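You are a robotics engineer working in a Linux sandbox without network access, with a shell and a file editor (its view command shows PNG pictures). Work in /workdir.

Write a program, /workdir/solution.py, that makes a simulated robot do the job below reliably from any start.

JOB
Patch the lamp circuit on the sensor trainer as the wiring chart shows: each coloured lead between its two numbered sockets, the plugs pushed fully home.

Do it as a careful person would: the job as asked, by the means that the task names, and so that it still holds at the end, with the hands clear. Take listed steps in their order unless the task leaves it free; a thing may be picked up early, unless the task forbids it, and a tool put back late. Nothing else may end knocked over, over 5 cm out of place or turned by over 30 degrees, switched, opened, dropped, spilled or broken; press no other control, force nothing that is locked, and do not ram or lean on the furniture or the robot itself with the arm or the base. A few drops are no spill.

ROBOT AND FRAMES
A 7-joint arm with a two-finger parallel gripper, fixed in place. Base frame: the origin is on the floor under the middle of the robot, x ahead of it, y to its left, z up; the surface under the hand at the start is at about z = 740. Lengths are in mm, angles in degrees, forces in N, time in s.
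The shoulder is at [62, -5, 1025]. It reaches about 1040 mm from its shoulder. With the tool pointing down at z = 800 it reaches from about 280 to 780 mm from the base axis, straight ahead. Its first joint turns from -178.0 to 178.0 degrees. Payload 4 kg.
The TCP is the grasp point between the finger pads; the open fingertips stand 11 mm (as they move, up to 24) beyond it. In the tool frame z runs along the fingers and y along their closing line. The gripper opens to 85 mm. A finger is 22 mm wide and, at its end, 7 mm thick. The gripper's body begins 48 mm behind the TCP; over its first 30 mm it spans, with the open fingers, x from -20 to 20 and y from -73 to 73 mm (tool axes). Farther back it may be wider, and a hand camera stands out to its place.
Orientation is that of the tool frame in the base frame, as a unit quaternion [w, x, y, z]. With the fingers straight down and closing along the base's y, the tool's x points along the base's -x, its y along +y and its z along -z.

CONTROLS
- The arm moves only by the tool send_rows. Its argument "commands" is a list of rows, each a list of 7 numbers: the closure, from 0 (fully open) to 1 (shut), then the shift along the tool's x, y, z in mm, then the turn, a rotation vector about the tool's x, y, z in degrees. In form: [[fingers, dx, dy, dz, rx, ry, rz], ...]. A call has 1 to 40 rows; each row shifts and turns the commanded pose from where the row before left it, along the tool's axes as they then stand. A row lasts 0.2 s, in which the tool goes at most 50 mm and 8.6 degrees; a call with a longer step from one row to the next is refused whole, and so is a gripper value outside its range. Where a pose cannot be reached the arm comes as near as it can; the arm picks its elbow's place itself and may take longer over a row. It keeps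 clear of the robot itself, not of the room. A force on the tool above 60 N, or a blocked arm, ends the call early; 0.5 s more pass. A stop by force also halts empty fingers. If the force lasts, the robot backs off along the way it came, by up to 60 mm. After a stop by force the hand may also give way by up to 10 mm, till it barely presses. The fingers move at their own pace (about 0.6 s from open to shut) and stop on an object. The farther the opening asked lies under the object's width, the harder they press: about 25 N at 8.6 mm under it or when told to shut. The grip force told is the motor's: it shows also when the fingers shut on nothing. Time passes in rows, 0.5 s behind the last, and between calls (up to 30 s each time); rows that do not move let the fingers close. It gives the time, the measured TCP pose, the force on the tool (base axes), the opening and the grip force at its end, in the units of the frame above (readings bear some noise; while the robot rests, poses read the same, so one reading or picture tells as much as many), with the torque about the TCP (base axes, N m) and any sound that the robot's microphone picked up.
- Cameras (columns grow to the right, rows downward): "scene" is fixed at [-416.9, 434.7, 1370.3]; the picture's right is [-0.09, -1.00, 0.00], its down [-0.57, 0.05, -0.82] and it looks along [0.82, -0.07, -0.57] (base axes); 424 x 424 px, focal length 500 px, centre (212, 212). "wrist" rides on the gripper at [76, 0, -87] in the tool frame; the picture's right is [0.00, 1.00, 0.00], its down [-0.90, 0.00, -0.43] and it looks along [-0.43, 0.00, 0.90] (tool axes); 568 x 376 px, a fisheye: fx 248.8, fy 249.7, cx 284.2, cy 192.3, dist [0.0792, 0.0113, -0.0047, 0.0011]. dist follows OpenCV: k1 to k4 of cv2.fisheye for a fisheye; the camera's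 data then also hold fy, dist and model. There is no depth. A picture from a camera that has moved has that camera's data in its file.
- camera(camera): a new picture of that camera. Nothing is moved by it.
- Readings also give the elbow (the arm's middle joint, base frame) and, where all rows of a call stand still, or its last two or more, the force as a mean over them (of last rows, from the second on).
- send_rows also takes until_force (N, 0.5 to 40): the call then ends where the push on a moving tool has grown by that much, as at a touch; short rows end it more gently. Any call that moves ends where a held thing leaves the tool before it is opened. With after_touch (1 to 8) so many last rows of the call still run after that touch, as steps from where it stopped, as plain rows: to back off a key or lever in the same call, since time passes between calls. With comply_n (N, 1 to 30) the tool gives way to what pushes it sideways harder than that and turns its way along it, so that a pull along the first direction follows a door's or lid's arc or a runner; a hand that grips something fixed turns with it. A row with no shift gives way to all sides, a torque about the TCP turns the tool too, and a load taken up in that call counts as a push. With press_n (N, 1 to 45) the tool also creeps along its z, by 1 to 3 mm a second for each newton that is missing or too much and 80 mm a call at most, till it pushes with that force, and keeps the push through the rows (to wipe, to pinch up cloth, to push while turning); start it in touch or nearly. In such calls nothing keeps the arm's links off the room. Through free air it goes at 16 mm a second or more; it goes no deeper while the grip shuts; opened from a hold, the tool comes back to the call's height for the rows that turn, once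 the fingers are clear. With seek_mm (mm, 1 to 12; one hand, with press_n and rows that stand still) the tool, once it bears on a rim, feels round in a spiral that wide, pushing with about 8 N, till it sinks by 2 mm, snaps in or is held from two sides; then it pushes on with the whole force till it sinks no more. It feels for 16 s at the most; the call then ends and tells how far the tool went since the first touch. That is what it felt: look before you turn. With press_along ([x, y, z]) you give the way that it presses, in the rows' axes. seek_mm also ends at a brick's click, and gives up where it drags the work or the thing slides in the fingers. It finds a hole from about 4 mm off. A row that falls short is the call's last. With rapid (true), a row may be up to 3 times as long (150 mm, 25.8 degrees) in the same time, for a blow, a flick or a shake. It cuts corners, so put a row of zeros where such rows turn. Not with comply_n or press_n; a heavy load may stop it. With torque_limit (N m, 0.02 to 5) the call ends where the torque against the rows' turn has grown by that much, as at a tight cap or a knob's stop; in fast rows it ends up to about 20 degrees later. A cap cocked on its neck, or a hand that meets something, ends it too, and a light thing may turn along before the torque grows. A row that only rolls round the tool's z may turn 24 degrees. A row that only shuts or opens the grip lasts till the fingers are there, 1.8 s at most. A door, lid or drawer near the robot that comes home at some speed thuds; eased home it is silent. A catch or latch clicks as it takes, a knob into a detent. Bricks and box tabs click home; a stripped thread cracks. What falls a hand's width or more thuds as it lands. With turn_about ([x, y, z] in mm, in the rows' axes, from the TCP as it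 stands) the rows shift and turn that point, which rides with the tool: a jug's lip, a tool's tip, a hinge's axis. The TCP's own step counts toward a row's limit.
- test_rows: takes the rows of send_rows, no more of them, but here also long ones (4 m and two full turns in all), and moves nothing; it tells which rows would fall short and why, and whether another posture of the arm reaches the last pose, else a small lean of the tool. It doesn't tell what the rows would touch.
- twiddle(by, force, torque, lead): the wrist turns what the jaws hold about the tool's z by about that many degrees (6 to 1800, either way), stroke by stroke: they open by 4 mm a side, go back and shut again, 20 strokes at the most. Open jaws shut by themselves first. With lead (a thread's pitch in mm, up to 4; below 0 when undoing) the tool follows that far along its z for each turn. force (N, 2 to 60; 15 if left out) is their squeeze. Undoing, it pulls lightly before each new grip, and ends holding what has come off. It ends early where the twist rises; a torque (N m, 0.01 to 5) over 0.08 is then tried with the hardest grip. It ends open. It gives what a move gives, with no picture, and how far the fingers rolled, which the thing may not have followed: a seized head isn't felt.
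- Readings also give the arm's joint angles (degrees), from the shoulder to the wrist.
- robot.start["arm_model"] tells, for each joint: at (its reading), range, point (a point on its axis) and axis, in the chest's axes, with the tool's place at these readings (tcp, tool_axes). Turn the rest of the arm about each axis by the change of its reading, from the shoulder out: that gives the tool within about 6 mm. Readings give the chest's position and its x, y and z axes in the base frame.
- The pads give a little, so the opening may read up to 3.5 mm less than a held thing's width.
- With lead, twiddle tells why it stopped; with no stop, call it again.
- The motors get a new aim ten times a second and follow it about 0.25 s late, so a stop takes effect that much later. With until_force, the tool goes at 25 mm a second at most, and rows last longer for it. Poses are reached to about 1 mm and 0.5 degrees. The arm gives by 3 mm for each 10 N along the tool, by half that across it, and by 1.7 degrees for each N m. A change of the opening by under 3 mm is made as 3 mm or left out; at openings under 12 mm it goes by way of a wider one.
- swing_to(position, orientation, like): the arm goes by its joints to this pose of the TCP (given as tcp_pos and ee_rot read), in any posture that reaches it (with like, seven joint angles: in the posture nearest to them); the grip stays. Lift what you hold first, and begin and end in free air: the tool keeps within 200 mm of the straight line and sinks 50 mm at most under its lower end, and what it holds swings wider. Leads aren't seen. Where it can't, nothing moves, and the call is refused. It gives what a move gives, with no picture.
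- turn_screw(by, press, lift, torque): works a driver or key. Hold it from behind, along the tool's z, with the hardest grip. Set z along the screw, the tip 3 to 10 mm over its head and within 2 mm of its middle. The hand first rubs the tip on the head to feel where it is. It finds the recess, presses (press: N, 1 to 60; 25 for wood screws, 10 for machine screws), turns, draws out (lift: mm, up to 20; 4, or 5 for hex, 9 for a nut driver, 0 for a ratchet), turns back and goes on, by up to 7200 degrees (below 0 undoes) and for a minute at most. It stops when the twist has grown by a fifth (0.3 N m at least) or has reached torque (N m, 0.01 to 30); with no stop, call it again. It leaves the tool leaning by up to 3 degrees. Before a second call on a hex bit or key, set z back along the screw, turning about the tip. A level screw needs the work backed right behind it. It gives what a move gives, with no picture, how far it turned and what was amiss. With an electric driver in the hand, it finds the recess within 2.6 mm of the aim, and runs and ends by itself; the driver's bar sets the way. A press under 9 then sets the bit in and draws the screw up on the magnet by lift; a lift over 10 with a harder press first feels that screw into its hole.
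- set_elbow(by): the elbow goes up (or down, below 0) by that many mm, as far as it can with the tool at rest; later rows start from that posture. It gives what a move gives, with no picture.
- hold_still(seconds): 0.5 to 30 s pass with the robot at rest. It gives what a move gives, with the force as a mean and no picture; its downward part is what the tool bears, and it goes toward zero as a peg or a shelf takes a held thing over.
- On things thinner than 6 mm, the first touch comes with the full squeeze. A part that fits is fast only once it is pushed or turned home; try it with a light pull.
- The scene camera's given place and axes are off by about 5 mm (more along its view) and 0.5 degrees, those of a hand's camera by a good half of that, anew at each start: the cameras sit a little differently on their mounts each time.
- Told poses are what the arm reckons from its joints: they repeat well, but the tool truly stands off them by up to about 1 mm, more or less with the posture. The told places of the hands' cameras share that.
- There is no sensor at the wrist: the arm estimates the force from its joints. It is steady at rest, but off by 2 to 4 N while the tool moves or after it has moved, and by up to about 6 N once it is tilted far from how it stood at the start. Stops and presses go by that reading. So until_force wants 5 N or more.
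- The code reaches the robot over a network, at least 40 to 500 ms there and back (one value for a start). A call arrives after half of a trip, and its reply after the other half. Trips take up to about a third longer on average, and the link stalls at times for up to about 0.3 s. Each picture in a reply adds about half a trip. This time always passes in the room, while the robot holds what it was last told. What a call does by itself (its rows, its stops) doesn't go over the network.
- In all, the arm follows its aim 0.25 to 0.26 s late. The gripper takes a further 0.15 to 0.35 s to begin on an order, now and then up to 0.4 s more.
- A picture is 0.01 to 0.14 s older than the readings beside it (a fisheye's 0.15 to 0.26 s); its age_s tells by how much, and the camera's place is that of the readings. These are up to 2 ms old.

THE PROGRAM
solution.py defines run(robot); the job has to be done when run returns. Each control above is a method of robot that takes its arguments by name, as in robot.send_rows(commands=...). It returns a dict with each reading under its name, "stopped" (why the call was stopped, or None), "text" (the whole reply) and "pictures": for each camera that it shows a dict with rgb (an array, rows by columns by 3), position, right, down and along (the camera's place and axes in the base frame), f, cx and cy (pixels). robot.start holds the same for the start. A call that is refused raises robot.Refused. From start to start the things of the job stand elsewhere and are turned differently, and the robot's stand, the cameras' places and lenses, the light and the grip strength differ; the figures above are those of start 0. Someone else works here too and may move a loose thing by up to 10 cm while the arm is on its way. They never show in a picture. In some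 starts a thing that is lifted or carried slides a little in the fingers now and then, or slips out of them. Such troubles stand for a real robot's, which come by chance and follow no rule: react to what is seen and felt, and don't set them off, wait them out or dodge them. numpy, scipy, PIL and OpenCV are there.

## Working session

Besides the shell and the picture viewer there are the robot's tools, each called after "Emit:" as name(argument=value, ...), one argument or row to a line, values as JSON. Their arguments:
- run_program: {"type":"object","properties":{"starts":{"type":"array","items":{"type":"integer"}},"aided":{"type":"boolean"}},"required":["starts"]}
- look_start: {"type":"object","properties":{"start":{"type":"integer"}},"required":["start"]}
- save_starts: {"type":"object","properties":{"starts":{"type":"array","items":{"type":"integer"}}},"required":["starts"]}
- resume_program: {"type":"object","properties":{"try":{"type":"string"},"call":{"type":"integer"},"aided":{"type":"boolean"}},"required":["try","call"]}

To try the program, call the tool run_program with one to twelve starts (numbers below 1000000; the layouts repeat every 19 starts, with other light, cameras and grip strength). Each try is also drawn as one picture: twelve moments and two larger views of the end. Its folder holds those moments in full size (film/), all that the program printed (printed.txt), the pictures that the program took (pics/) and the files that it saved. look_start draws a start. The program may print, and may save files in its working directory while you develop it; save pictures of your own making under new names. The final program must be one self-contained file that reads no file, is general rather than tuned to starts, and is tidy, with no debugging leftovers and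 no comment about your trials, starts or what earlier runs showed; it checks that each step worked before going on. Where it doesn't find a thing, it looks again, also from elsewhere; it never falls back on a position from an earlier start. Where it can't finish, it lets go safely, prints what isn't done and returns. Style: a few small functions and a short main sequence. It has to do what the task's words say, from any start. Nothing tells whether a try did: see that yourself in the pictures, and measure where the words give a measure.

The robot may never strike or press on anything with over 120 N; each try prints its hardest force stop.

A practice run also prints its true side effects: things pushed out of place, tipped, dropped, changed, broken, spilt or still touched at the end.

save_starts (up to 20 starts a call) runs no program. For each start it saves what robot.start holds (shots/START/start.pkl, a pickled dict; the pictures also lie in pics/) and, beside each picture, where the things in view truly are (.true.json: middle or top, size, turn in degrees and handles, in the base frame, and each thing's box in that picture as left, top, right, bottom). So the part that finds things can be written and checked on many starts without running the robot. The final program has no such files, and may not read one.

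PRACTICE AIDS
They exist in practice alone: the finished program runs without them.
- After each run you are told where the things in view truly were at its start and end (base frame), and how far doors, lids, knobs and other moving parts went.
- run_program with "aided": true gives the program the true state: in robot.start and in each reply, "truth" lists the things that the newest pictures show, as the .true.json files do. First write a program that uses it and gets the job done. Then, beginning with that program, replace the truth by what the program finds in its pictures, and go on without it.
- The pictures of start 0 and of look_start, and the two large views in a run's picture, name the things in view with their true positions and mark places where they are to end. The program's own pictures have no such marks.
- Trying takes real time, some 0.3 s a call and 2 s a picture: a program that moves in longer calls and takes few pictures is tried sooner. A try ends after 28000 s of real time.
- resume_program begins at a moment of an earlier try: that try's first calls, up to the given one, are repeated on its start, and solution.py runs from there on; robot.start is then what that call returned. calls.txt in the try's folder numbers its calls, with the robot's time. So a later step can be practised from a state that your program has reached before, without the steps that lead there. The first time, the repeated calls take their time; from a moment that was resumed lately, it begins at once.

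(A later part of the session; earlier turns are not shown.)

```bash
cd /workdir; sed -n 1,420p main.py
```

```text
"""Patches the sensor trainer's lamp circuit as the wiring chart shows."""
from collections import Counter
from contextlib import suppress
from dataclasses import dataclass, field
from itertools import permutations

import cv2
import numpy as np
from scipy.optimize import least_squares
from scipy.spatial.transform import Rotation

# Lengths are in mm, angles in degrees, forces in N.
UP = np.array([0.0, 0.0, 1.0])
COLOURS = ("red", "purple", "green", "black", "blue")

# The trainer. Its frame: origin at the middle of the top's front edge,
# u to the right along the front, n from the front to the back, z up.
LENGTH, DEPTH, HEIGHT = 380.0, 80.0, 62.0
PITCH, SOCKET_Z = 37.0, -30.0
STRIP_COLOURS = ((200, 140, 40), (205, 55, 50), (70, 140, 75), (125, 120, 120), (70, 115, 185))
# The chart: its lean, the length of its row of dots, its half width and the tints of its inks.
CHART_LEAN, CHART_SPAN, CHART_HALF = 20.0, 315.0, 200.0
INK_TINTS = {"red": (1.0, -0.2), "purple": (1.0, 1.1), "green": (-0.7, -0.65), "black": (0.15, -0.15),
             "blue": (-0.35, 0.65)}
# A plug: half width and half length of its body, length of its pin, how far it stands out of a socket.
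HALF_W, HALF_L, PIN, STICK_OUT = 5.5, 15.0, 16.0, 42.0
# A lead that hangs from one plug: the hand's height and lean, and where (u, n) from the hand its far end lands.
HANG_HEIGHT, HANG_LEAN, LANDING = 375.0, 30.0, np.array([10.0, -40.0])
# A lead that is laid out as a U: the places (u, n) of its right plug and of the right half of its cable.
U_PLUG, U_CABLE = np.array([42.0, 0.0]), np.array([[52.0, -45.0], [60.0, -90.0], [45.0, -122.0], [15.0, -135.0]])
# The robot.
SHOULDER, ARM_REACH, WRIST = np.array([60.0, 0.0, 1025.0]), 712.0, 310.0
WORKPLACE = np.array([400.0, 400.0, 740.0 + HEIGHT])
FINGERTIP, FULL_GAP, NARROW_GAP = 24.0, 85.5, 18.0
HOVER, GRIP_BACK, GUARD, STIFFNESS = 112.0, 4.0, 9.0, 2.0
# The score from which a plug that is seen from afar is believed.
SURE = 0.57


class Trouble(Exception):
    """A step did not work."""


class OutOfReach(Trouble):
    """The arm fell short of a pose."""


# ------------------------------------------------------------------- geometry

def heading(yaw):
    return np.array([np.cos(np.radians(yaw)), np.sin(np.radians(yaw)), 0.0])


def bearing(vector):
    return np.degrees(np.arctan2(vector[1], vector[0]))


def wrap(angle):
    return (angle + 180.0) % 360.0 - 180.0


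def turn(vector):
    return Rotation.from_rotvec(vector, degrees=True).as_matrix()


def distance(a, b):
    return np.linalg.norm(np.subtract(a, b), axis=-1)


def ramp(x, low, high):
    return np.clip((x - low) / (high - low), 0.0, 1.0)


def lattice(*axes):
    return np.stack(np.meshgrid(*axes, indexing="ij"), -1).reshape(-1, len(axes))


def disc(size):
    return cv2.getStructuringElement(cv2.MORPH_ELLIPSE, (size, size))


def socket_u(socket):
    return (socket - 5.5) * PITCH


@dataclass
class Frame:
    """An origin and three axes (as columns) in the base frame."""
    origin: np.ndarray
    axes: np.ndarray

    @property
    def yaw(self):
        return bearing(self.axes[:, 1])

    def world(self, local):
        return self.origin + np.asarray(local, float) @ self.axes.T

    def local(self, point):
        return (np.asarray(point, float) - self.origin) @ self.axes

    def grid(self, xs, ys, z=0.0):
        """Points of the frame's plane z: columns xs, rows ys."""
        x, y = np.meshgrid(xs, ys)
        return self.world(np.stack([x, y, np.full(x.shape, z)], -1))


def level(origin, yaw):
    """A level frame: y along the heading yaw, x to its right, z up."""
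    return Frame(np.asarray(origin, float), np.column_stack([heading(yaw - 90), heading(yaw), UP]))


class View:
    """A picture with its camera; mount corrects the camera's given place and axes."""

    def __init__(self, picture, mount=(0.0,) * 6):
        self.picture, self.rgb = picture, picture["rgb"]
        self.smooth = cv2.GaussianBlur(self.rgb.astype(np.float32), (0, 0), 0.6)
        axes = np.column_stack([picture["right"], picture["down"], picture["along"]])
        self.eye = np.asarray(picture["position"], float) + axes @ mount[:3]
        self.axes = axes @ turn(mount[3:])

    def project(self, points):
        pic = self.picture
        x, y, z = np.moveaxis((np.asarray(points, float) - self.eye) @ self.axes, -1, 0)
        if pic.get("model") == "fisheye":
            radius = np.hypot(x, y) + 1e-9
            angle = np.minimum(np.arctan2(radius, z), 1.5)
            scale = angle * np.polyval([*pic["dist"][::-1], 1.0], angle ** 2) / radius
        else:
            scale = 1.0 / np.maximum(z, 1e-3)
        return np.stack([pic["cx"] + pic["f"] * x * scale,
                         pic["cy"] + pic.get("fy", pic["f"]) * y * scale], -1)

    def plan(self, image, frame, xs, ys, z=0.0):
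        """An image of this view as a plan of the frame's plane z: columns xs, rows ys."""
        return cv2.remap(image, self.project(frame.grid(xs, ys, z)).astype(np.float32), None, cv2.INTER_LINEAR)


def tints(rgb):
    """log(R/G), log(B/G) and log brightness."""
    r, g, b = np.log(rgb.astype(np.float32) + 6).transpose(2, 0, 1)
    return np.dstack([r - g, b - g, (r + g + b) / 3])


# --------------------------------------------------------- seeing the trainer

def search_trainer(view, near, span):
    """The trainer's rough frame within span of a point, by its row of coloured strips; None if unseen."""
    step, white, weights = 4.0, 230.0, np.float32([1, 1, 0.3])
    us, ns = np.arange(-188, 189, step), np.arange(6, 44, step)
    model = np.full((len(ns), len(us), 3), white, np.float32)
    strips = np.array(STRIP_COLOURS)[np.clip((us + 5 * PITCH) // (2 * PITCH), 0, 4).astype(int)]
    model[(ns > 19) & (ns < 32)] = 0.8 * strips + 0.2 * white
    model = tints(cv2.GaussianBlur(model, (0, 0), 1.0)) * weights
    grid = np.arange(-span - 200, span + 200, step)
    plan = tints(view.plan(view.rgb, level(near, 90.0), grid, grid)) * weights
    plan += np.random.default_rng(0).normal(0, 0.03, plan.shape).astype(np.float32)  # no flat areas to match
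    middle, best = float(-grid[0] / step), (0.5, None)
    for yaw in np.arange(0.0, 360.0, 3.0):
        turned = cv2.warpAffine(plan, cv2.getRotationMatrix2D((middle, middle), yaw - 90, 1), plan.shape[:2],
                                borderMode=cv2.BORDER_REPLICATE)
        _, score, _, (x, y) = cv2.minMaxLoc(cv2.matchTemplate(turned, model, cv2.TM_CCOEFF_NORMED))
        if score > best[0]:
            best = score, level(level(near, yaw).world([grid[x] - us[0], grid[y] - ns[0], 0]), yaw)
    return best[1]


def top_print(us, ns):
    """Where the trainer's top is printed with module outlines and name strips."""
    u, n = np.meshgrid(us, ns)
    side = np.abs((u + 5 * PITCH) % (2 * PITCH) - PITCH)
    module = (np.abs(u) < 5 * PITCH) & (side < 36) & (n > 3) & (n < 77)
    blank = (side < 35) & (n > 4) & (n < 76) & ((n < 19) | (n > 32))
    return module & ~blank


def peak(scores):
    """Height and sub-pixel place (column, row) of a score map's peak; height 0 at the map's rim."""
    _, top, _, (x, y) = cv2.minMaxLoc(scores)
    if not (0 < x < scores.shape[1] - 1 and 0 < y < scores.shape[0] - 1):
        return 0.0, None
    before, after = scores[[y, y - 1], [x - 1, x]], scores[[y, y + 1], [x + 1, x]]
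    return top, np.array([x, y]) + 0.5 * (before - after) / (before + after - 2 * top - 1e-9)


def trainer_marks(view, trainer, reach):
    """Corners of the print found within reach of where they are expected: rows of u, n, column, row."""
    step, marks = 0.25, []
    grey = view.rgb.astype(np.float32).mean(2)
    size = np.array(grey.shape[::-1])
    for u in (np.arange(6) - 2.5) * 2 * PITCH:
        for n0, n1, half in ((1, 13, 8), (14, 37, 6), (68, 79, 8)):
            u0, u1 = max(u - half, -188), min(u + half, 188)
            corners = view.project(trainer.grid([u0, u1], [n0, n1]))
            if corners.min() < 3 or (corners > size - 4).any():
                continue
            us, ns = np.arange(u0, u1, step) + step / 2, np.arange(n0, n1, step) + step / 2
            model = cv2.GaussianBlur(np.float32(~top_print(us, ns)), (0, 0), 1.5)
            seen = view.plan(grey, trainer, np.arange(u0 - reach, u1 + reach, step) + step / 2,
                             np.arange(n0 - reach, n1 + reach, step) + step / 2)
            score, place = peak(cv2.matchTemplate(seen, model, cv2.TM_CCOEFF_NORMED))
            if score > 0.62:
                mark = np.array([u, (n0 + n1) / 2])
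                marks.append([*mark, *view.project(trainer.world([*(mark + place * step - reach), 0]))])
    return np.array(marks).reshape(-1, 4)


def mark_errors(view, trainer, marks):
    return view.project(trainer.world(np.c_[marks[:, :2], np.zeros(len(marks))])) - marks[:, 2:]


def fit_trainer(view, trainer, height_slack=1.0):
    """The trainer's exact frame from a rough one; None if its print is not there."""
    height = trainer.origin[2]
    for reach in (10, 3):
        marks = trainer_marks(view, trainer, reach)
        if len(marks) < 4:
            return None

        def errors(x):
            return np.r_[mark_errors(view, level(x[:3], x[3]), marks).ravel(), 0.3 * (x[2] - height) / height_slack]

        x = np.r_[trainer.origin, trainer.yaw]
        for scale in (3.0, 0.6):
            x = least_squares(errors, x, loss="cauchy", f_scale=scale).x
        trainer = level(x[:3], x[3])
    good = marks[np.hypot(*mark_errors(view, trainer, marks).T) < 1.5]
    return trainer if len(good) >= 4 and np.ptp(good[:, 0]) > PITCH else None


def locate_trainer(view, former, height_slack=1.0):
    """The trainer's frame in a hand camera's view, also if it has been moved; None if unseen."""
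    near = fit_trainer(view, former, height_slack)
    if near and distance(near.origin[:2], former.origin[:2]) < 5:
        return near
    rough = search_trainer(view, former.origin, 150)
    return rough and fit_trainer(view, rough, height_slack) or near


def fit_mount(pictures, frames):
    """The hand camera's mount and the trainer's frame that agree with all pictures, and the error (px)."""
    marks = [trainer_marks(View(p), f, 3) for p, f in zip(pictures, frames)]

    def errors(x):
        return [mark_errors(View(p, x[4:]), level(x[:3], x[3]), m) for p, m in zip(pictures, marks)]

    def cost(x):
        return np.r_[np.concatenate(errors(x)).ravel(), x[4:7] / 6, x[7:] / 0.6]

    x = np.r_[frames[-1].origin, frames[-1].yaw, np.zeros(6)]
    for scale in (5.0, 0.6):
        x = least_squares(cost, x, loss="soft_l1", f_scale=scale).x
    return x[4:], level(x[:3], x[3]), max(np.median(np.hypot(*e.T)) for e in errors(x))


# ---------------------------------------------------------- reading the chart

def dot_row(rgb):
    """The ten evenly spaced dark dots of the chart's diagram, left to right, in a flat view of it."""
    light = rgb.max(2).astype(np.float32)
    ink = cv2.GaussianBlur(1 - light / (cv2.morphologyEx(light, cv2.MORPH_CLOSE, disc(25)) + 1), (0, 0), 2.5)
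    spots = np.argwhere((ink > 0.3) & (ink == cv2.dilate(ink, disc(15))) & (light > 0))[:, ::-1]
    part, skew = np.meshgrid(np.linspace(0, 1, 10), np.linspace(-0.24, 0.24, 25))
    part += skew * part * (1 - part)
    best = 0.3, []
    for first, last in permutations(spots, 2):
        across, down = last - first
        if 220 < across < 460 and abs(down) < 0.5 * across:
            rows = np.float32(first + part[..., None] * (last - first))
            scores = cv2.remap(ink, rows, None, cv2.INTER_LINEAR).min(1)
            if scores.max() > best[0]:
                best = scores.max(), rows[scores.argmax()]
    return best[1]


def stem_colour(rgb, dot):
    """The colour of the line that runs down from a dot."""
    patch = cv2.getRectSubPix(rgb, (21, 7), (float(dot[0]), float(dot[1]) + 12))
    across = tints(np.median(patch, axis=0)[None])[0]
    tint = across[5:-5][across[5:-5, 2].argmin()] - across[across[:, 2].argmax()]
    return min(INK_TINTS, key=lambda colour: distance(tint[:2] / max(-tint[2], 0.05), INK_TINTS[colour]))


def read_chart(view, trainer):
    """The two sockets of each colour and the frame of the chart's foot; None if it cannot be read."""
    board = Frame(trainer.world([0, 120, -HEIGHT]), trainer.axes @ turn([90 - CHART_LEAN, 0, 0]))
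    xs, ys = np.arange(-380.0, 380.0), np.arange(380.0, 40.0, -1)
    flat = view.plan(view.rgb, board, xs, ys)
    dots = dot_row(flat)
    names = [stem_colour(flat, dot) for dot in dots]
    wiring = {colour: [k for k, name in enumerate(names, 1) if name == colour] for colour in COLOURS}
    if any(len(sockets) != 2 for sockets in wiring.values()):
        return None
    rays = np.array([board.world([xs[0] + x, ys[0] - y, 0]) for x, y in dots[[0, -1]]]) - view.eye
    rays /= np.abs(rays[:, 2:])
    left, right = view.eye + rays * CHART_SPAN / distance(*rays)
    row = level((left + right) / 2, bearing(right - left) + 90)
    height = row.origin[2] - board.origin[2]
    return wiring, level(row.world([0, -height * np.tan(np.radians(CHART_LEAN)), -height]), row.yaw)


# ----------------------------------------------------------- seeing the leads

def unblend(smooth):
    """A picture whose thin lines, which blend with their ground, are given their full colour."""
    ground = cv2.medianBlur(np.uint8(smooth), 11) + np.float32(1)
    dark = (1 - smooth / ground)[..., :2].max(2, keepdims=True)
    gain = 1 + ramp(dark, 0.15, 0.28) * (0.58 / np.clip(dark, 0.28, 0.58) - 1)
    return np.clip(ground + (smooth - ground) * gain, 0, 255)


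def colour_maps(smooth):
    """How much each pixel looks like each lead, and like the wooden table, 0 to 1."""
    a, b, _ = tints(smooth).transpose(2, 0, 1)
    light = smooth.max(2)
    purple = ramp(b, -0.12, 0.12) * ramp(a, 0.25, 0.45)
    green = ramp(a + 0.3 * b, -0.05, -0.3) * ramp(a, 0.25, 0.05) * ramp(b, -0.2, -0.35) * ramp(light, 235, 215)
    blue = ramp(b - a, -0.3, 0.1) * ramp(a, 0.35, 0.2) * ramp(b, -0.15, 0.05) * ramp(smooth.min(2), 235, 205)
    red = ramp(a + 0.6 * b, 0.25, 0.55) * ramp(a, 0.45, 0.65) * (1 - cv2.dilate(np.maximum(purple, blue), disc(3)))
    wide, narrow = (light / (cv2.morphologyEx(light, cv2.MORPH_CLOSE, disc(size)) + 1) for size in (41, 11))
    glare = ramp(cv2.morphologyEx(smooth.min(2), cv2.MORPH_CLOSE, disc(21)), 130, 200)
    black = np.maximum(ramp(wide - 0.12 * glare, 0.75, 0.5) * ramp(b, -0.8, -0.55), ramp(narrow, 0.68, 0.48))
    black *= 1 - cv2.dilate(np.maximum.reduce([red, purple, green, blue]), disc(3))
    wood = np.maximum(ramp(b, -0.33, -0.43), ramp(light, 238, 248))
    return {"red": red, "purple": purple, "green": green, "black": black, "blue": blue, "wood": wood}


def silhouette(view, frame, low, high):
    """The picture's mask of a box between two corners given in a frame."""
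    ticks = [np.linspace(a, b, 2 + int((b - a) / 12)) for a, b in zip(low, high)]
    mask = np.zeros(view.rgb.shape[:2], np.uint8)
    long = int(np.argmax([len(t) for t in ticks]))
    for a, b in zip(ticks[long], ticks[long][1:]):
        slab = lattice(*[(a, b) if i == long else t for i, t in enumerate(ticks)])
        cv2.fillConvexPoly(mask, cv2.convexHull(np.int32(view.project(frame.world(slab)).round())), 1)
    return mask > 0


def hand_mask(view, tool, gap):
    """Where the hand, or the dark corners of the fisheye, fill the picture."""
    tip, side = FINGERTIP - 13 * (gap / FULL_GAP) ** 2, gap / 2
    rows, columns = np.indices(view.rgb.shape[:2])
    mask = np.hypot(columns - view.picture["cx"], rows - view.picture["cy"]) > 1.17 * view.picture["f"]
    for half, inner, outer, back, front in ((12.5, -1, 10, 40, -1.5), (15, -1, 20, 50, 15), (20, -1, 32, 65, 38),
                                            (20, 10, 48, 80, 50), (20, 20, 66, 92, 64)):
        for sign in (-1, 1):
            near, far = sorted([sign * (side + inner), sign * (side + outer)])
            mask |= silhouette(view, tool, (-half, near, tip - back), (half, far, tip - front))
    return mask | (rows > 0.9 * len(rows))


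@dataclass(eq=False)
class Plug:
    """A loose plug: a frame at the middle of its body with y along the pin, and how sure the find is."""
    colour: str
    frame: Frame
    score: float


def plug_probes():
    """Points that tell a plug's outline: rows of (along, across) as parts of its half size,
    (along, across) in mm on top of that, and the weight of its own colour there."""
    sides = lattice(np.linspace(-0.75, 0.75, 7), [-1, 1])
    ends = lattice([-1, 1], [-0.55, 0, 0.55])
    groups = [(sides, sides * [0, -1.2], 0.35), (ends, ends * [-1.2, 0], 0.2), (sides * [1, 0.25], 0, 0.2),
              (ends * 0, lattice([-19, -22, -25], [-1, 1]), 0.25),
              (sides, sides * [0, 1.2], -0.4), (sides, sides * [0, 3.0], -0.3),
              (ends[3:], [1.2, 0], -0.15), (ends[3:] * 0, lattice([21, 25, 29], [0]), -0.15),
              (lattice([-1], [-0.95, 0.95]), [-2.0, 0], -0.12)]
    return np.vstack([np.c_[part, np.broadcast_to(extra, part.shape), np.full(len(part), weight / len(part))]
                      for part, extra, weight in groups])


PROBES = plug_probes()


def other_colours(plans, colour):
    return np.maximum.reduce([plans[other] for other in COLOURS if other != colour])


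def table_top(wood):
    """The table's top in a plan: the convex outline of all wide areas of wood."""
    top, wide = np.zeros(wood.shape, np.uint8), cv2.erode(np.uint8(wood > 0.8), disc(25))
    if wide.any():
        cv2.fillConvexPoly(top, cv2.convexHull(cv2.findNonZero(wide)), 1)
    return cv2.dilate(top, disc(27))


class Table:
    """A plan of the leads in a hand camera's view, in the trainer's frame, at a lying plug's axis."""
    STEP, LEFT, FRONT, Z = 0.8, -480.0, -380.0, HALF_W - HEIGHT

    def __init__(self, view, job):
        self.trainer, self.eye = job.trainer, job.trainer.local(view.eye)
        self.us, self.ns = np.arange(self.LEFT, -self.LEFT, self.STEP), np.arange(self.FRONT, 140, self.STEP)
        hidden = (hand_mask(view, job.arm.tool, job.arm.opening)
                  | silhouette(view, self.trainer, (-LENGTH / 2 - 1, -1, -HEIGHT), (LENGTH / 2 + 1, DEPTH + 1, 0))
                  | silhouette(view, self.trainer, (-170, 40, 0), (200, 75, 22)))
        self.solid = np.outer(np.abs(self.ns - DEPTH / 2) < DEPTH / 2, np.abs(self.us) < LENGTH / 2)
        for u in map(socket_u, job.plugged):
            hidden |= silhouette(view, self.trainer, (u - 7, -STICK_OUT, SOCKET_Z - 7), (u + 7, 0, SOCKET_Z + 7))
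            self.solid |= np.outer((self.ns > -STICK_OUT) & (self.ns < 0), np.abs(self.us - u) < HALF_W)
        self.bodies, self.leads = (
            {name: view.plan(np.float32(image * ~hidden), self.trainer, self.us, self.ns, self.Z)
             for name, image in colour_maps(picture).items()} for picture in (view.smooth, unblend(view.smooth)))
        self.top = table_top(self.bodies["wood"])
        for colour, (left, right) in job.wiring.items():
            if not job.empty(colour):
                self.leads[colour][:, (self.us < socket_u(left) - 60) | (self.us > socket_u(right) + 60)] = 0

    def place(self, point):
        return self.trainer.local(point)[..., :2]

    def cell(self, places):
        return np.float32((places - np.array([self.LEFT, self.FRONT])) / self.STEP)

    def at(self, plan, places):
        """A plan's values at places (u, n)."""
        cells = self.cell(places)
```

```bash
cd /workdir; sed -n 420,800p main.py
```

```text
        cells = self.cell(places)
        rows = cells.reshape((1,) * (3 - cells.ndim) + cells.shape)
        return cv2.remap(np.float32(plan), rows, None, cv2.INTER_LINEAR).reshape(cells.shape[:-1])

    def share(self, plan, frame, half_width, back, front):
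        """A plan's mean over a strip along a frame's y."""
        points = frame.grid(np.arange(-half_width, half_width + 0.1), np.arange(back, front + 0.1))
        return float(self.at(plan, self.place(points)).mean())

    def clearance(self, colour, edge=True):
        """A plan of the distance to the trainer, the leads but for one and, if asked, the table's edge."""
        leads = (other_colours(self.leads, colour) > 0.5) & (cv2.dilate(self.leads[colour], disc(9)) < 0.4)
        leads = cv2.morphologyEx(np.uint8(leads), cv2.MORPH_OPEN, disc(3))
        free = (1 - (leads | self.solid)) * (self.top if edge else 1)
        return cv2.distanceTransform(free, cv2.DIST_L2, 5) * self.STEP

    def plug_fit(self, own, others, poses):
        """How well a plug at each pose (u, n, angle) explains the colours; other leads may cover it."""
        slope = (poses[0, :2] - self.eye[:2]) / (self.eye[2] - self.Z)
        angle = np.radians(poses[:, 2:])
        along, across = np.c_[np.cos(angle), np.sin(angle)], np.c_[-np.sin(angle), np.cos(angle)]
        s = np.outer(HALF_L + HALF_W * np.abs(along @ slope), PROBES[:, 0]) + PROBES[:, 2]
        t = np.outer(HALF_W + HALF_W * np.abs(across @ slope), PROBES[:, 1]) + PROBES[:, 3]
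        places = poses[:, None, :2] + s[..., None] * along[:, None] + t[..., None] * across[:, None]
        return self.at(own, places) @ PROBES[:, 4] + 0.4 * self.at(others, places) @ np.maximum(PROBES[:, 4], 0)

    def plugs(self, colour):
        """The loose plugs of a colour that may lie in view, the surest first."""
        own, others = self.bodies[colour], other_colours(self.bodies, colour)
        thick = cv2.GaussianBlur(own, (0, 0), 3.0 / self.STEP) - cv2.GaussianBlur(own, (0, 0), 14.0 / self.STEP)
        seeds = np.argwhere((thick > 0.33) & (thick == cv2.dilate(thick, np.ones((15, 15)))))
        found = []
        for row, column in sorted(seeds, key=lambda s: -thick[tuple(s)])[:20]:
            s, t, angle = lattice(np.arange(-14, 15, 2.0), [-2.0, 0.0, 2.0], np.arange(0, 360, 8.0)).T
            cos, sin = np.cos(np.radians(angle)), np.sin(np.radians(angle))
            poses = np.c_[self.us[column] + s * cos - t * sin, self.ns[row] + s * sin + t * cos, angle]
            for size in (1.0, 0.4, 0.15):
                best = poses[np.argmax(self.plug_fit(own, others, poses))]
                poses = best + size * lattice(*[np.arange(-3.0, 4.0)] * 3) * [0.7, 0.7, 2.5]
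            frame = level(self.trainer.world([*best[:2], self.Z]), self.trainer.yaw - 90 + best[2])
            if self.share(self.top, frame, 8, -10, 15) > 0.6:
                found.append(Plug(colour, frame, float(self.plug_fit(own, others, best[None])[0])))
        return distinct(found)

    def cable(self, plug, length):
        """Frames that face a plug along its cable, by their way from its middle, as far as it can be followed."""
        course = [level(plug.frame.world([0, -22, 0]), plug.frame.yaw)]
        for _ in range(26, length, 4):
            ways = [level(course[-1].origin, course[-1].yaw + bend) for bend in sorted(range(-24, 25, 4), key=abs)]
            fits = [self.share(self.leads[plug.colour], way, 1, -13, -3) for way in ways]
            if max(fits) < 0.3:
                break
            way = ways[int(np.argmax(np.round(fits, 2)))]
            course.append(level(way.world([0, -4, 0]), way.yaw))
        return dict(zip(range(22, length, 4), course))

    def clutter(self, plug, cable):
        """A plan of all that is not this plug or this stretch of its cable."""
        own, pin = np.zeros((2, *self.top.shape), np.uint8)
        for mask, points, width in ((own, [frame.origin for frame in cable.values()], 10),
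                                    (own, plug.frame.grid([0], [-22, 11])[:, 0], 17),
                                    (pin, plug.frame.grid([0], [15, 30])[:, 0], 8)):
            cv2.polylines(mask, [np.int32(self.cell(self.place(points)).round())], False, 1, int(width / self.STEP))
        cables = cv2.GaussianBlur(ramp(self.bodies["black"], 0.45, 0.75), (0, 0), 1.5 / self.STEP)
        bodies = {**self.bodies, "black": cv2.dilate(ramp(cables, 0.56, 0.7), disc(3))}  # without the table's seams
        leads = np.maximum(bodies[plug.colour] * (1 - own), other_colours(bodies, plug.colour) - self.leads[plug.colour])
        return np.maximum(ramp(leads, 0.45, 0.75) * (1 - pin), self.solid)


def distinct(plugs):
    """The likely finds, the surest first, each plug only once."""
    kept = []
    for plug in sorted(plugs, key=lambda p: -p.score):
        if plug.score > 0.35 and not any((np.abs(k.frame.local(plug.frame.origin)[:2]) < [9, 28]).all() for k in kept):
            kept.append(plug)
    return kept


def rise(profile, places):
    """Where a profile rises most steeply."""
    return places[np.gradient(cv2.GaussianBlur(profile[None], (0, 0), 4)[0]).argmax()]


def plug_in_hand(view, tool, colour, z):
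    """The middle of the held plug in the tool's frame, given its z; its pin must point forward."""
    light, own = np.log(view.rgb[..., :2].astype(np.float32).sum(2) + 10), colour_maps(view.smooth)[colour]
    xs, ys = np.arange(11, 32, 0.1), np.arange(-9, 9.01, 0.1)
    front = rise(view.plan(light, tool, xs, ys[np.abs(np.abs(ys) - 3.6) < 0.8], z + 5).mean(0), xs)
    across = view.plan(light, tool, np.arange(front - 4, front - 1.5, 0.1), ys, z + 2).mean(1)
    left, right = rise(-across[ys < -3], ys[ys < -3]), rise(across[ys > 3], ys[ys > 3])
    body = view.plan(own, tool, np.arange(front - 9, front - 2), np.arange(-3, 4), z - 5).mean()
    tail = view.plan(own, tool, np.arange(front + 3, front + 9), np.arange(-1, 2), z).mean()
    if body < 0.5 or tail > 0.75:
        raise Trouble(f"no {colour} plug is seen pin first in the fingers")
    return np.array([front - HALF_L, (left + right) / 2 if 9.5 < right - left < 11.5 else 0.0, z])


def plug_in_socket(view, trainer, own, socket):
    """How much a socket shows of a plug's colour: along the body, and where a loose plug bares its pin."""
    us = socket_u(socket) + np.arange(-1, 1.1, 0.5)
    return [view.plan(own, trainer, us, np.arange(*ns, 0.25), SOCKET_Z + HALF_W).mean() for ns in ((-27, -8), (-3, -1))]


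# -------------------------------------------------------------------- the arm

def tool_axes(yaw, lean=0.0):
    """Fingers down, the camera's side toward the heading yaw; a lean tips the fingers that way."""
    return np.column_stack([heading(yaw), heading(yaw - 90), -UP]) @ turn([0, lean, 0])


def within_reach(point, yaw=0.0, lean=0.0):
    """The nearest place at the same height that the hand reaches."""
    x, y, z = point - WRIST * tool_axes(yaw, lean)[:, 2] - SHOULDER
    return point - np.array([x, y, 0]) * max(0.0, 1 - np.sqrt(ARM_REACH ** 2 - z ** 2) / np.hypot(x, y))


def overreach(point):
    return distance(point, within_reach(point))


class Arm:
    """Moves the hand in the base frame and keeps the newest readings."""

    def __init__(self, robot):
        self.robot, self.reading, self.gap = robot, robot.start, FULL_GAP
        self.mount, self.heard_snap = np.zeros(6), False
        self.eye = self.tool.local(robot.start["pictures"]["wrist"]["position"])

    @property
    def tool(self):
        w, x, y, z = self.reading["ee_rot"]
        return Frame(np.array(self.reading["tcp_pos"], float), Rotation.from_quat([x, y, z, w]).as_matrix())

    @property
    def yaw(self):
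        return self.tool.yaw + 90

    @property
    def opening(self):
        return self.reading["finger_gap"]

    @property
    def push(self):
        """The force with which the hand presses toward its camera's side."""
        return -self.tool.axes[:, 0] @ self.reading["contact_force"]

    @property
    def holds_plug(self):
        return self.gap == 0 and 8.5 < self.opening < 16.0

    def send(self, steps, rest=0, guard=None):
        """Runs rows of shift and turn, then rows of rest; a guard is the force that stops them."""
        rows = [[1 - self.gap / FULL_GAP, *map(float, step)] for step in steps + [np.zeros(6)] * rest]
        options = {"until_force": guard} if guard else {}
        for first in range(0, len(rows), 40):
            try:
                self.reading = self.robot.send_rows(commands=rows[first:first + 40], **options)
            except self.robot.Refused as refusal:
                raise Trouble(f"a move was refused: {refusal}") from refusal
            self.heard_snap |= "snap" in self.reading["text"]
            if self.reading["stopped"]:
                raise Trouble(f"a move was stopped: {self.reading['stopped']}")

    def grip(self, gap):
        self.gap = gap
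        self.send([], rest=2)

    def advance(self, length):
        """Shifts the aim toward the camera's side, and waits for the force to settle."""
        count = int(abs(length) / 5) + 1
        self.send([[length / count, 0, 0, 0, 0, 0]] * count, rest=2)

    def move(self, position, yaw=None, lean=0.0, stride=40.0, rest=0, guard=None):
        """Goes straight to a pose, turning the way round that the last joint allows."""
        tool, joint = self.tool, self.reading["joint angles"][6]
        start_lean = np.degrees(np.arcsin(tool.axes[:, 2] @ heading(self.yaw)))
        swing = 0.0 if yaw is None else wrap(yaw - self.yaw)
        if abs(swing) > 20:
            twist = joint + wrap(self.yaw - bearing(tool.origin) - joint)
            swing = wrap(yaw - bearing(position)) - twist + wrap(bearing(position) - bearing(tool.origin))
        shift = position - tool.origin
        count = int(max(np.linalg.norm(shift) / stride, np.hypot(swing, lean - start_lean) / 7.5)) + 1
        axes, steps = tool.axes, []
        for part in np.arange(1, count + 1) / count:
            after = tool_axes(self.yaw + part * swing, start_lean + part * (lean - start_lean))
            steps.append(np.r_[shift @ axes / count, Rotation.from_matrix(axes.T @ after).as_rotvec(degrees=True)])
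            axes = after
        self.send(steps, rest, guard)
        if distance(self.tool.origin, position) > 8:
            raise OutOfReach("a place is out of reach")

    def creep(self, position, yaw=None, lean=0.0):
        """A slow move that stops where the hand meets something or a cable comes taut."""
        self.move(position, yaw, lean, stride=15, guard=GUARD)

    def lower(self, z):
        """Goes down to a height, gently at the end, where a touch stops it."""
        x, y, height = self.tool.origin
        if height > z + 20:
            self.creep(np.array([x, y, z + 16]))
        with suppress(Trouble):
            self.move(np.array([x, y, z]), stride=2, guard=6)

    def view(self):
        return View(self.robot.camera(camera="wrist")["pictures"]["wrist"], self.mount)

    def look_from(self, eye, yaw, lean=0.0):
        """Takes a picture with the hand's camera at a place, or as near to it as the arm gets."""
        try:
            self.move(within_reach(eye - tool_axes(yaw, lean) @ self.eye, yaw, lean), yaw, lean, rest=2)
        except OutOfReach:
            self.send([], rest=2)
        return self.view()


# ------------------------------------------------------------ getting to know

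@dataclass
class Job:
    """What is known of the work so far."""
    arm: Arm
    trainer: Frame
    wiring: dict
    chart: Frame
    table: Table = None
    plugged: dict = field(default_factory=dict)  # socket: colour
    home: set = field(default_factory=set)  # sockets whose plug was heard to snap home and is seen to stay there
    tries: Counter = field(default_factory=Counter)  # by colour, and by socket for the further pushes
    misses: Counter = field(default_factory=Counter)  # by socket
    sought: list = field(default_factory=list)  # where plugs were gone for since a plug was last taken
    grips: list = field(default_factory=list)  # where the fingers have shut since then
    mirages: list = field(default_factory=list)  # where a closer look showed no plug

    @property
    def height(self):
        """The hand's height over the table."""
        return self.trainer.local(self.arm.tool.origin)[2] + HEIGHT

    def empty(self, colour):
        return [socket for socket in self.wiring[colour] if socket not in self.plugged]

    def above(self, place, height):
        """The point at a height over a place (u, n) of the table."""
        return self.trainer.world([*place[:2], height - HEIGHT])

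    def refit(self, trainer):
        """Takes over a new find of the trainer, which stays at its height."""
        if trainer:
            self.trainer = level([*trainer.origin[:2], self.trainer.origin[2]], trainer.yaw)
        return bool(trainer)


def spot_trainer(arm):
    """The trainer's rough frame, from the scene camera or else from the hand's, high over the table."""
    trainer = search_trainer(View(arm.robot.camera(camera="scene")["pictures"]["scene"]), WORKPLACE, 450)
    for yaw in (45, 10, 80):
        trainer = trainer or search_trainer(arm.look_from(500 * heading(yaw) + 1200 * UP, yaw, 30), WORKPLACE, 450)
    if not trainer:
        raise Trouble("the trainer is not found")
    return trainer


def calibrate(arm, trainer):
    """Finds how the hand's camera sits, from three views of the trainer; gives the trainer's exact frame."""
    pictures, frames = [], []
    arm.mount = np.zeros(6)
    for eye, yaw, lean in (((0, 0, 340), 0, 30), ((-50, 30, 190), 80, 0), ((50, 30, 190), -80, 0), ((0, 0, 200), 0, 10)):
        view = arm.look_from(trainer.world(eye), trainer.yaw + yaw, lean)
        found = locate_trainer(view, trainer, 8)
        if found:
            pictures, frames, trainer = pictures + [view.picture], frames + [found], found
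        if len(frames) == 3:
            arm.mount, trainer, error = fit_mount(pictures, frames)
            if error < 0.8:
                return trainer, View(pictures[0], arm.mount)
            break
    raise Trouble("the views of the trainer do not agree")


def begin(arm):
    """Finds the trainer, reads the chart and sets up the job."""
    trainer, view = calibrate(arm, spot_trainer(arm))
    chart = read_chart(view, trainer)
    for eye in ((0, -60, 340), (-90, 20, 340), (90, 20, 340)):
        chart = chart or read_chart(arm.look_from(trainer.world(eye), trainer.yaw, 35), trainer)
    if not chart:
        raise Trouble("the chart cannot be read")
    return Job(arm, trainer, *chart)


def survey(job):
    """Looks over the whole work: where the trainer stands, what is plugged in, where the leads lie."""
    job.arm.gap = FULL_GAP
    for _ in range(3):
        former = job.trainer
        view = job.arm.look_from(former.world([0, -60, 260]), former.yaw, 5)
        if not job.refit(locate_trainer(view, former)):
            job.refit(locate_trainer(job.arm.look_from(former.world([0, 0, 340]), former.yaw, 25), former))
        elif distance(job.trainer.origin, former.origin) < 15:
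            break
    else:
        raise Trouble("the trainer is not seen")
    maps = colour_maps(view.smooth)
    for socket, colour in list(job.plugged.items()):
        body, front = plug_in_socket(view, job.trainer, maps[colour], socket)
        if body < 0.2:
            del job.plugged[socket]
        if body < 0.2 or front < 0.75:
            job.home.discard(socket)
    job.table = Table(view, job)


def loose_plugs(job, table, colour):
    """The plugs of a lead that a plan shows, but for those that a closer look has ruled out."""
    return [plug for plug in table.plugs(colour)
            if plug.score > 0.7 or all(distance(plug.frame.origin, place) > 10 for place in job.mirages)]


def believed(plugs, count):
    return plugs[:1] + [plug for plug in plugs[1:count] if plug.score > SURE]


def find_plugs(job, colour):
    """The loose plugs of a lead, the surest first; looks from other sides while one is missing,
    and from right above where it is unsure which way two of them point."""
    plugs, count = loose_plugs(job, job.table, colour), len(job.empty(colour))
    for eye in ((260, -60, 230), (-220, -40, 230), (0, -140, 220)):
        if sum(plug.score > SURE for plug in plugs) < count:
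            view = job.arm.look_from(job.trainer.world(eye), job.trainer.yaw, 5)
            plugs = distinct(plugs + loose_plugs(job, Table(view, job), colour))
    if not plugs:
        raise Trouble(f"no loose {colour} plug is seen")
    plugs = believed(plugs, count)
    if count == 2 and plugs[-1].score < 0.7:
        middle = job.table.place(np.mean([plug.frame.origin for plug in plugs], 0))
        view = job.arm.look_from(job.above(middle - [0, 15], 240), job.trainer.yaw)
        plugs = believed(distinct(plugs + loose_plugs(job, Table(view, job), colour)), count)
    return plugs


def look_closely(job, rough):
    """Looks down on a plug; gives that view's plan and the plug's exact place."""
    job.arm.gap = NARROW_GAP
    table = Table(job.arm.look_from(rough.frame.world([0, 20, 200]), rough.frame.yaw), job)
    plugs = [plug for plug in table.plugs(rough.colour) if plug.score > 0.62]
    plug = min(plugs, key=lambda plug: distance(plug.frame.origin, rough.frame.origin), default=None)
    if not plug or distance(plug.frame.origin, rough.frame.origin) > 22:
        job.mirages.append(rough.frame.origin)
        raise Trouble(f"the {rough.colour} plug is not where it was seen")
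    return table, plug


# ------------------------------------------------------------------- planning

def next_lead(job):
    """The lead to work on: from left to right, so that the loops leave the table free on their right."""
    order = sorted(job.wiring, key=job.wiring.get)
    return next((colour for colour in order if job.empty(colour) and job.tries[colour] < 12), None)


def loop_depth(sockets, places):
    """How far places (u, n) lie within the loop that a lead makes between two sockets; below 0 outside."""
    left, right = map(socket_u, sockets)
    half, angle = (right - left) / 2, np.linspace(0, np.pi, 40)
    loop = np.c_[left + half + half * np.cos(angle), (half / 2 - 170) * np.abs(np.sin(angle)) ** 0.6]
    return np.array([cv2.pointPolygonTest(np.float32(loop), (float(u), float(n)), True) for u, n in places])


def in_the_way(job, colour):
    """Another loose lead with a plug that this one's loop would bury, or None."""
    for other in sorted(job.wiring, key=job.wiring.get):
        if other != colour and len(job.empty(other)) == 2 and job.tries[other] < 5:
            places = [job.table.place(plug.frame.origin)
                      for plug in loose_plugs(job, job.table, other)[:2] if plug.score > SURE]
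            if (loop_depth(job.wiring[colour], places) > -20).any():
                return other
    return None


def lie_crossed(one, other):
    """Whether the cables of two plugs cross close behind them."""
```

```bash
cd /workdir; sed -n 800,1200p main.py
```

```text
    """Whether the cables of two plugs cross close behind them."""
    ways = np.linalg.lstsq(np.c_[-one.axes[:, 1], other.axes[:, 1]], other.origin - one.origin, rcond=None)[0]
    return ways.min() > 1 and ways.sum() < 150


def choose_plug(job, plugs):
    """The plug of a lead to take: the left one, unless the other is freer. Gives it and the side on which
    the rest of the lead lies when its pin points ahead: 1 right, -1 left."""
    table, options = job.table, []
    clearance = table.clearance(plugs[0].colour)
    for plug, other in zip(plugs, plugs[::-1]):
        ahead = bearing(1.5 * heading(plug.frame.yaw) + heading(other.frame.yaw))
        rest = other.frame if other is not plug else [*table.cable(plug, 200).values()][-1]
        side = 1 if level(plug.frame.origin, ahead).local(rest.origin)[0] > -5 else -1
        side *= -1 if lie_crossed(plug.frame, other.frame) else 1
        room = table.at(clearance, table.place(plug.frame.grid([0], [-15, -4, 7]))).min()
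        failed = sum(distance(plug.frame.origin, place) < 20 for place in job.sought)
        options.append((3 * ramp(room, 16, 4) + 4 * (not has_room(job, plug.frame)) + 2 * failed - side, plug, side))
    return min(options, key=lambda option: option[0])[1:]


def may_trail(job, plug, far, tail):
    """Whether a lead may trail behind its left plug on the way to a place (u, n): it lies as a plain U,
    touches no other lead, and its far end will be dragged a short way over free table."""
    table = job.table
    chord = table.place(far.frame.origin) - tail
    length = np.hypot(*chord)
    drag = tail + np.outer(np.linspace(length, min(length, 0.58 * length + 53, 180), 40), chord / length)
    room = table.at(table.clearance(plug.colour), drag)
    course = [frame.origin for end in (plug, far) for frame in (end.frame, *table.cable(end, 150).values())]
    return (all(abs(wrap(end.frame.yaw - job.trainer.yaw)) < 50 for end in (plug, far))
            and plug.frame.local(far.frame.origin)[0] > 35 and chord[0] > 70 and length < 340
            and room.min() > 7 and room[-1] > 16
            and table.at(table.clearance(plug.colour, edge=False), table.place(course)).min() > 9)


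def landing_spot(job, plug, far):
    """Where (u, n) a lead's far end is to be laid before its left plug goes in; None if it may trail."""
    tail = np.array([socket_u(job.wiring[plug.colour][0]), -STICK_OUT])
    if far and may_trail(job, plug, far, tail):
        return None
    spots = tail + lattice(np.arange(60, 160, 6.0), np.arange(-150, -30, 6.0))
    room = job.table.at(job.table.clearance(plug.colour), spots)
    return spots[np.argmin(3 * ramp(room, 55, 10) + distance(spots, tail + [125, -72]) / 100)]


def parking_place(job, colour):
    """A free place (u, n) between the plugs of a lead that is laid aside, where no loop will come."""
    table, places = job.table, lattice(np.arange(-360, 425, 8.0), np.arange(-200, -75, 8.0))
    clearance, apart = table.clearance(colour), table.clearance(colour, edge=False)
    costs = distance(places, [0, -100]) / 200
    for side in (-1, 1):
        plugs = places + side * U_PLUG
        room = table.at(clearance, plugs[:, None] + [[0, -15], [0, 5], [0, 25]]).min(1)
        cable = table.at(apart, places[:, None] + U_CABLE * [side, 1]).min(1)
        buried = np.max([loop_depth(sockets, plugs) for sockets in job.wiring.values()], 0)
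        beyond = np.array([overreach(job.above(place, 130)) for place in plugs])
        costs += 3 * ramp(room, 40, 5) + ramp(cable, 25, 5) + 4 * ramp(buried, -50, -15) + beyond / 15
    return places[costs.argmin()]


def has_room(job, site):
    """Whether the hand reaches a site and, gripping there, stays clear of the trainer and the chart."""
    links = job.trainer.local(site.grid(np.linspace(-52, 52, 14), [-16, 0, 16]))[..., :2]
    camera = job.chart.local(site.grid([-28, 28], [48, 104]))
    return not (overreach(site.origin + HOVER * UP) > 16
                or (np.abs(links - [0, DEPTH / 2]) < [LENGTH / 2, DEPTH / 2]).all(-1).any()
                or ((np.abs(camera[..., 0]) < CHART_HALF) & (camera[..., 1] > 20)).any())


def site_cost(job, table, clutter, site):
    """How bad a site is for the fingers: what lies in their way, the table's edge, failed grips there."""
    leads, bulky = clutter
    return (150 * table.share(leads, site, 12, -13, 13) + 10 * table.share(leads, site, 18, -13, 13)
            + 150 * table.share(bulky, site, 17, -13, 13) + 200 * table.share(table.solid, site, 22, -13, 13)
            + 10 * ramp(table.share(table.top, site, 12, -13, 13), 0.8, 0.4) + 1000 * (not has_room(job, site))
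            + sum(4 for place in job.grips if distance(site.origin, place) < 7))


def grip_site(job, table, plug):
    """Where to grip a plug: on its body, or on its cable if that is freer. Gives the way from the plug's
    middle, the site, and the places along the plug where something lies across it."""
    cable = table.cable(plug, 125)
    leads = table.clutter(plug, cable)
    clutter = leads, cv2.morphologyEx(np.float32(leads), cv2.MORPH_OPEN, disc(9))
    sites = {way: level(plug.frame.world([0, -way, 0]), plug.frame.yaw) for way in range(-12, 17, 2)}
    sites.update({way: site for way, site in cable.items() if 36 < way < 112})
    costs = {way: site_cost(job, table, clutter, site) + (3 + way / 60 + 8 * len(job.grips) if way > 20 else abs(way - GRIP_BACK) / 10)
             for way, site in sites.items()}
    way = min(costs, key=costs.get)
    if costs[way] > 1000:
        raise Trouble(f"the hand has no room at the {plug.colour} plug")
    return way, sites[way], [y for y in range(-24, 34, 2) if table.share(leads, plug.frame, 11, y - 2, y + 2) > 0.08]


def clear_spot(job, colour, socket):
    """A free place (u, n) for a plug, near its socket and within the reach of the lead's plugged end."""
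    table, spots = job.table, lattice(np.arange(-330, 331, 6.0), np.arange(-200, -69, 6.0))
    room = table.at(table.clearance(colour), spots[:, None] + [[0, -15], [0, 0], [0, 25]]).min(1)
    costs = distance(spots, [socket_u(socket) + 60, -110]) / 100 + 8 * ramp(room, 35, 4)
    for plugged in set(job.wiring[colour]) & set(job.plugged):
        costs += ramp(np.abs(distance(spots, [socket_u(plugged), -STICK_OUT]) - 200), 15, 65) * 6
    return spots[costs.argmin()]


# --------------------------------------------------------------------- acting

def release(job):
    """Opens the fingers and raises them clear of the work."""
    arm = job.arm
    arm.grip(NARROW_GAP)
    arm.move(arm.tool.origin + max(job.above((0, 0), 120)[2] - arm.tool.origin[2], 0) * UP, stride=20)


def put_down(job, place, yaw=None):
    """Lays what the hand holds on the table at a place (u, n), and lets go."""
    job.arm.creep(job.above(place, min(job.height, 100)), yaw)
    job.arm.lower(job.above(place, FINGERTIP + 1.5)[2])
    release(job)


def shut_on_plug(arm):
    arm.grip(0)
    if not arm.holds_plug:
        raise Trouble(f"the fingers shut on {arm.opening} mm, not on a plug")


def draw_cable(job, site, length):
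    """Feels down to the table at a site, pinches the cable there and draws its plug out into the open."""
    arm = job.arm
    arm.lower(job.above((0, 0), FINGERTIP - 3)[2])
    arm.move(arm.tool.origin + 0.5 * UP)
    arm.grip(0)
    if not 1.0 < arm.opening < 4.6:
        raise Trouble(f"the fingers shut on {arm.opening} mm, not on one cable")
    arm.move(arm.tool.origin + 4 * UP)
    arm.creep(arm.tool.origin - length * heading(site.yaw))
    release(job)


def take(job, rough):
    """Looks closely at a plug, grips it and lifts it. Gives its middle in the tool's frame and whether
    it lay free, or None if it could only be drawn into the open by its cable."""
    arm = job.arm
    job.sought.append(rough.frame.origin)
    table, plug = look_closely(job, rough)
    way, site, crossings = grip_site(job, table, plug)
    job.grips.append(site.origin)
    arm.move(site.origin + HOVER * UP, site.yaw)
    if way > 20:
        return draw_cable(job, site, min(way, 70))
    arm.lower(job.above((0, 0), FINGERTIP + 1)[2])
    shut_on_plug(arm)
    hold = np.array([arm.tool.local(plug.frame.origin)[0], 0, job.height - max(arm.opening / 2, HALF_W)])
    ahead = [y for y in crossings if y > -way]
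    if ahead:
        arm.creep(arm.tool.origin - (HALF_L + PIN + 8 - min(ahead)) * heading(site.yaw) + UP)
    u, n = table.place(arm.tool.origin)
    arm.creep(job.above((u, n), 100))
    if n > -40:
        arm.creep(job.above((u, -70), 100))
    return hold, min(crossings, default=np.inf) > HALF_L + 2 and abs(way - GRIP_BACK) < 4.5


def lay_far_end(job, spot, side):
    """Lifts the whole lead by the held plug, and lets its other end down on a spot (u, n)."""
    arm, yaw = job.arm, job.trainer.yaw
    (u, n), over = job.table.place(arm.tool.origin), spot - LANDING * [side, 1]
    for place, height in (((u, min(n, -100)), HANG_HEIGHT), (over, HANG_HEIGHT), (over, HANG_HEIGHT - 120)):
        try:
            arm.creep(within_reach(job.above(place, height), yaw, HANG_LEAN), yaw, HANG_LEAN)
        except OutOfReach:
            arm.creep(within_reach(job.above(place, height)), yaw)
        if not arm.holds_plug:
            raise Trouble("the plug has slipped out of the fingers")


def lay_aside(job, plug, side):
    """Takes a loose lead by a plug and lays it out on a free part of the table."""
    place = parking_place(job, plug.colour)
    if take(job, plug):
        lay_far_end(job, place + side * U_PLUG, side)
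        put_down(job, place - side * U_PLUG, job.trainer.yaw)
        job.sought, job.grips = [], []


def hand_for(job, hold, socket, offset):
    """Where the hand has to be for the held plug's tip to stand at an offset (u, n, z) from a socket."""
    tip = job.trainer.world(np.array([socket_u(socket), 0, SOCKET_Z]) + offset)
    return tip - tool_axes(job.trainer.yaw) @ (hold + [HALF_L + PIN, 0, 0])


def line_up(job, colour, socket, hold):
    """Brings the held plug in front of its socket; gives how it is then seen to sit in the hand."""
    arm = job.arm
    arm.creep(hand_for(job, hold, socket, [0, -25, 50]), job.trainer.yaw)
    former = job.trainer
    found = job.refit(locate_trainer(arm.view(), former))
    if distance(job.trainer.origin, former.origin) > 5:
        arm.creep(hand_for(job, hold, socket, [0, -25, 50]), job.trainer.yaw)
    arm.move(hand_for(job, hold, socket, [0, -20, 0]), job.trainer.yaw, stride=15, rest=2, guard=GUARD)
    view = arm.view()
    if not (job.refit(fit_trainer(view, job.trainer)) or found):
        raise Trouble("the trainer is not where it was seen")
    if not arm.holds_plug:
        raise Trouble(f"the {colour} plug has slipped out of the fingers")
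    return plug_in_hand(view, arm.tool, colour, hold[2])


def pin_depth(job, hold):
    return job.trainer.local(job.arm.tool.world(hold + [HALF_L + PIN, 0, 0]))[1]


def feel_into(job, socket, hold):
    """Pushes the pin into the socket, too lightly to shift the trainer; tries all round if it is blocked."""
    arm = job.arm
    job.misses[socket] += 1
    arm.heard_snap = False
    for u, z in ((0, 0), (0, 3), (0, -3), (2.5, 0), (-2.5, 0))[:2 + job.misses[socket]]:
        aim = hand_for(job, hold, socket, [u, -3, z])
        for _ in range(2):
            if distance(arm.tool.origin, aim) > 0.6:
                arm.move(aim, job.trainer.yaw, stride=8, rest=1)
        pushed = 0.0
        while pushed < 16 and (arm.push < 10.5 or not pushed):
            step = np.clip((12.5 - arm.push) / STIFFNESS, 1, 5)
            arm.advance(step)
            pushed += step
            if pin_depth(job, hold) > 4.5:
                return True
        arm.advance(-pushed)
    return False


def push_home(job, socket, hold):
    """Pushes a plug that is in its socket until it snaps home, then lets go."""
    arm = job.arm
    with suppress(Trouble):
        for step in (PIN + 5 - pin_depth(job, hold) - arm.push / STIFFNESS, 3.5, 3.5, 3.5):
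            if not arm.heard_snap and arm.push < 26:
                arm.advance(step)
        arm.advance(-arm.push / STIFFNESS)
    if arm.heard_snap:
        job.home.add(socket)
    release(job)


def push_again(job, socket):
    """Takes hold of a plug that sits loose in its socket and pushes it home."""
    arm, hold = job.arm, np.array([GRIP_BACK, 0, FINGERTIP - HALF_W + 1])
    job.tries[socket] += 1
    arm.gap, arm.heard_snap = NARROW_GAP, False
    place = hand_for(job, hold, socket, [0, PIN - 5, 0])
    arm.move(place + 75 * UP, job.trainer.yaw)
    arm.lower(place[2])
    shut_on_plug(arm)
    push_home(job, socket, hold)


def plug_in(job, plug, socket, spot=None):
    """Brings a plug into its socket, after laying the lead's far end on a spot if one is given.
    A plug that does not sit true in the fingers is laid out in the open instead."""
    taken = take(job, plug)
    if not taken:
        return
    expected, lay_free = taken
    if spot is not None:
        lay_far_end(job, spot, 1)
    if lay_free:
        hold = line_up(job, plug.colour, socket, expected)
        if -4.8 < hold[0] - expected[0] < 2.2 and hold[0] > -2 and feel_into(job, socket, hold):
            job.plugged[socket] = plug.colour
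            job.sought, job.grips, job.mirages = [], [], []
            return push_home(job, socket, hold)
        job.arm.creep(hand_for(job, hold, socket, [0, -25, 0]))
        job.arm.creep(hand_for(job, hold, socket, [0, -30, 50]))
    put_down(job, clear_spot(job, plug.colour, socket), job.trainer.yaw)
    job.sought, job.grips = [], []


def next_step(job, due):
    """Plugs in one end of the lead that is due, or first lays aside a lead that is in the way or lies badly."""
    colour = in_the_way(job, due) or due
    job.tries[colour] += 1
    plugs, empty = find_plugs(job, colour), job.empty(colour)
    plug, side = choose_plug(job, plugs)
    if len(empty) == 1:
        plug_in(job, plug, empty[0])
    elif colour == due and side > 0:
        plug_in(job, plug, empty[0], landing_spot(job, plug, next((p for p in plugs if p is not plug), None)))
    else:
        lay_aside(job, plug, side)


def let_go(job):
    """After a step that failed: takes what the hand carries back to where it lay, and raises the hand."""
    arm = job.arm
    at_socket = job.trainer.local(arm.tool.origin)[1] > -STICK_OUT and job.height < 70
    if arm.gap == 0 and arm.opening > 1 and job.height > FINGERTIP + 10 and not at_socket:
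        with suppress(Trouble):
            arm.creep(arm.tool.origin + max(100 - job.height, 0) * UP)
        with suppress(Trouble):
            put_down(job, job.table.place(job.grips[-1]))
    with suppress(Trouble):
        release(job)


def work(job):
    """Surveys and takes the next step, until nothing is left that can be done."""
    for _ in range(60):
        try:
            survey(job)
            loose = [socket for socket in job.plugged if socket not in job.home and job.tries[socket] < 3]
            colour = next_lead(job)
            if loose:
                push_again(job, loose[0])
            elif colour:
                next_step(job, colour)
            else:
                return
        except Trouble as trouble:
            print("Starting this step again:", trouble)
            let_go(job)


def run(robot):
    arm, job = Arm(robot), None
    for _ in range(3):
        try:
            job = job or begin(arm)
        except Trouble as trouble:
            print("Looking again:", trouble)
    if not job:
        print("Not done: no lead is plugged in.")
        return
    work(job)
    for colour, sockets in job.wiring.items():
        for socket in sockets:
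            if socket not in job.home:
                print(f"Not done: no {colour} plug is fully home in socket {socket}.")
```

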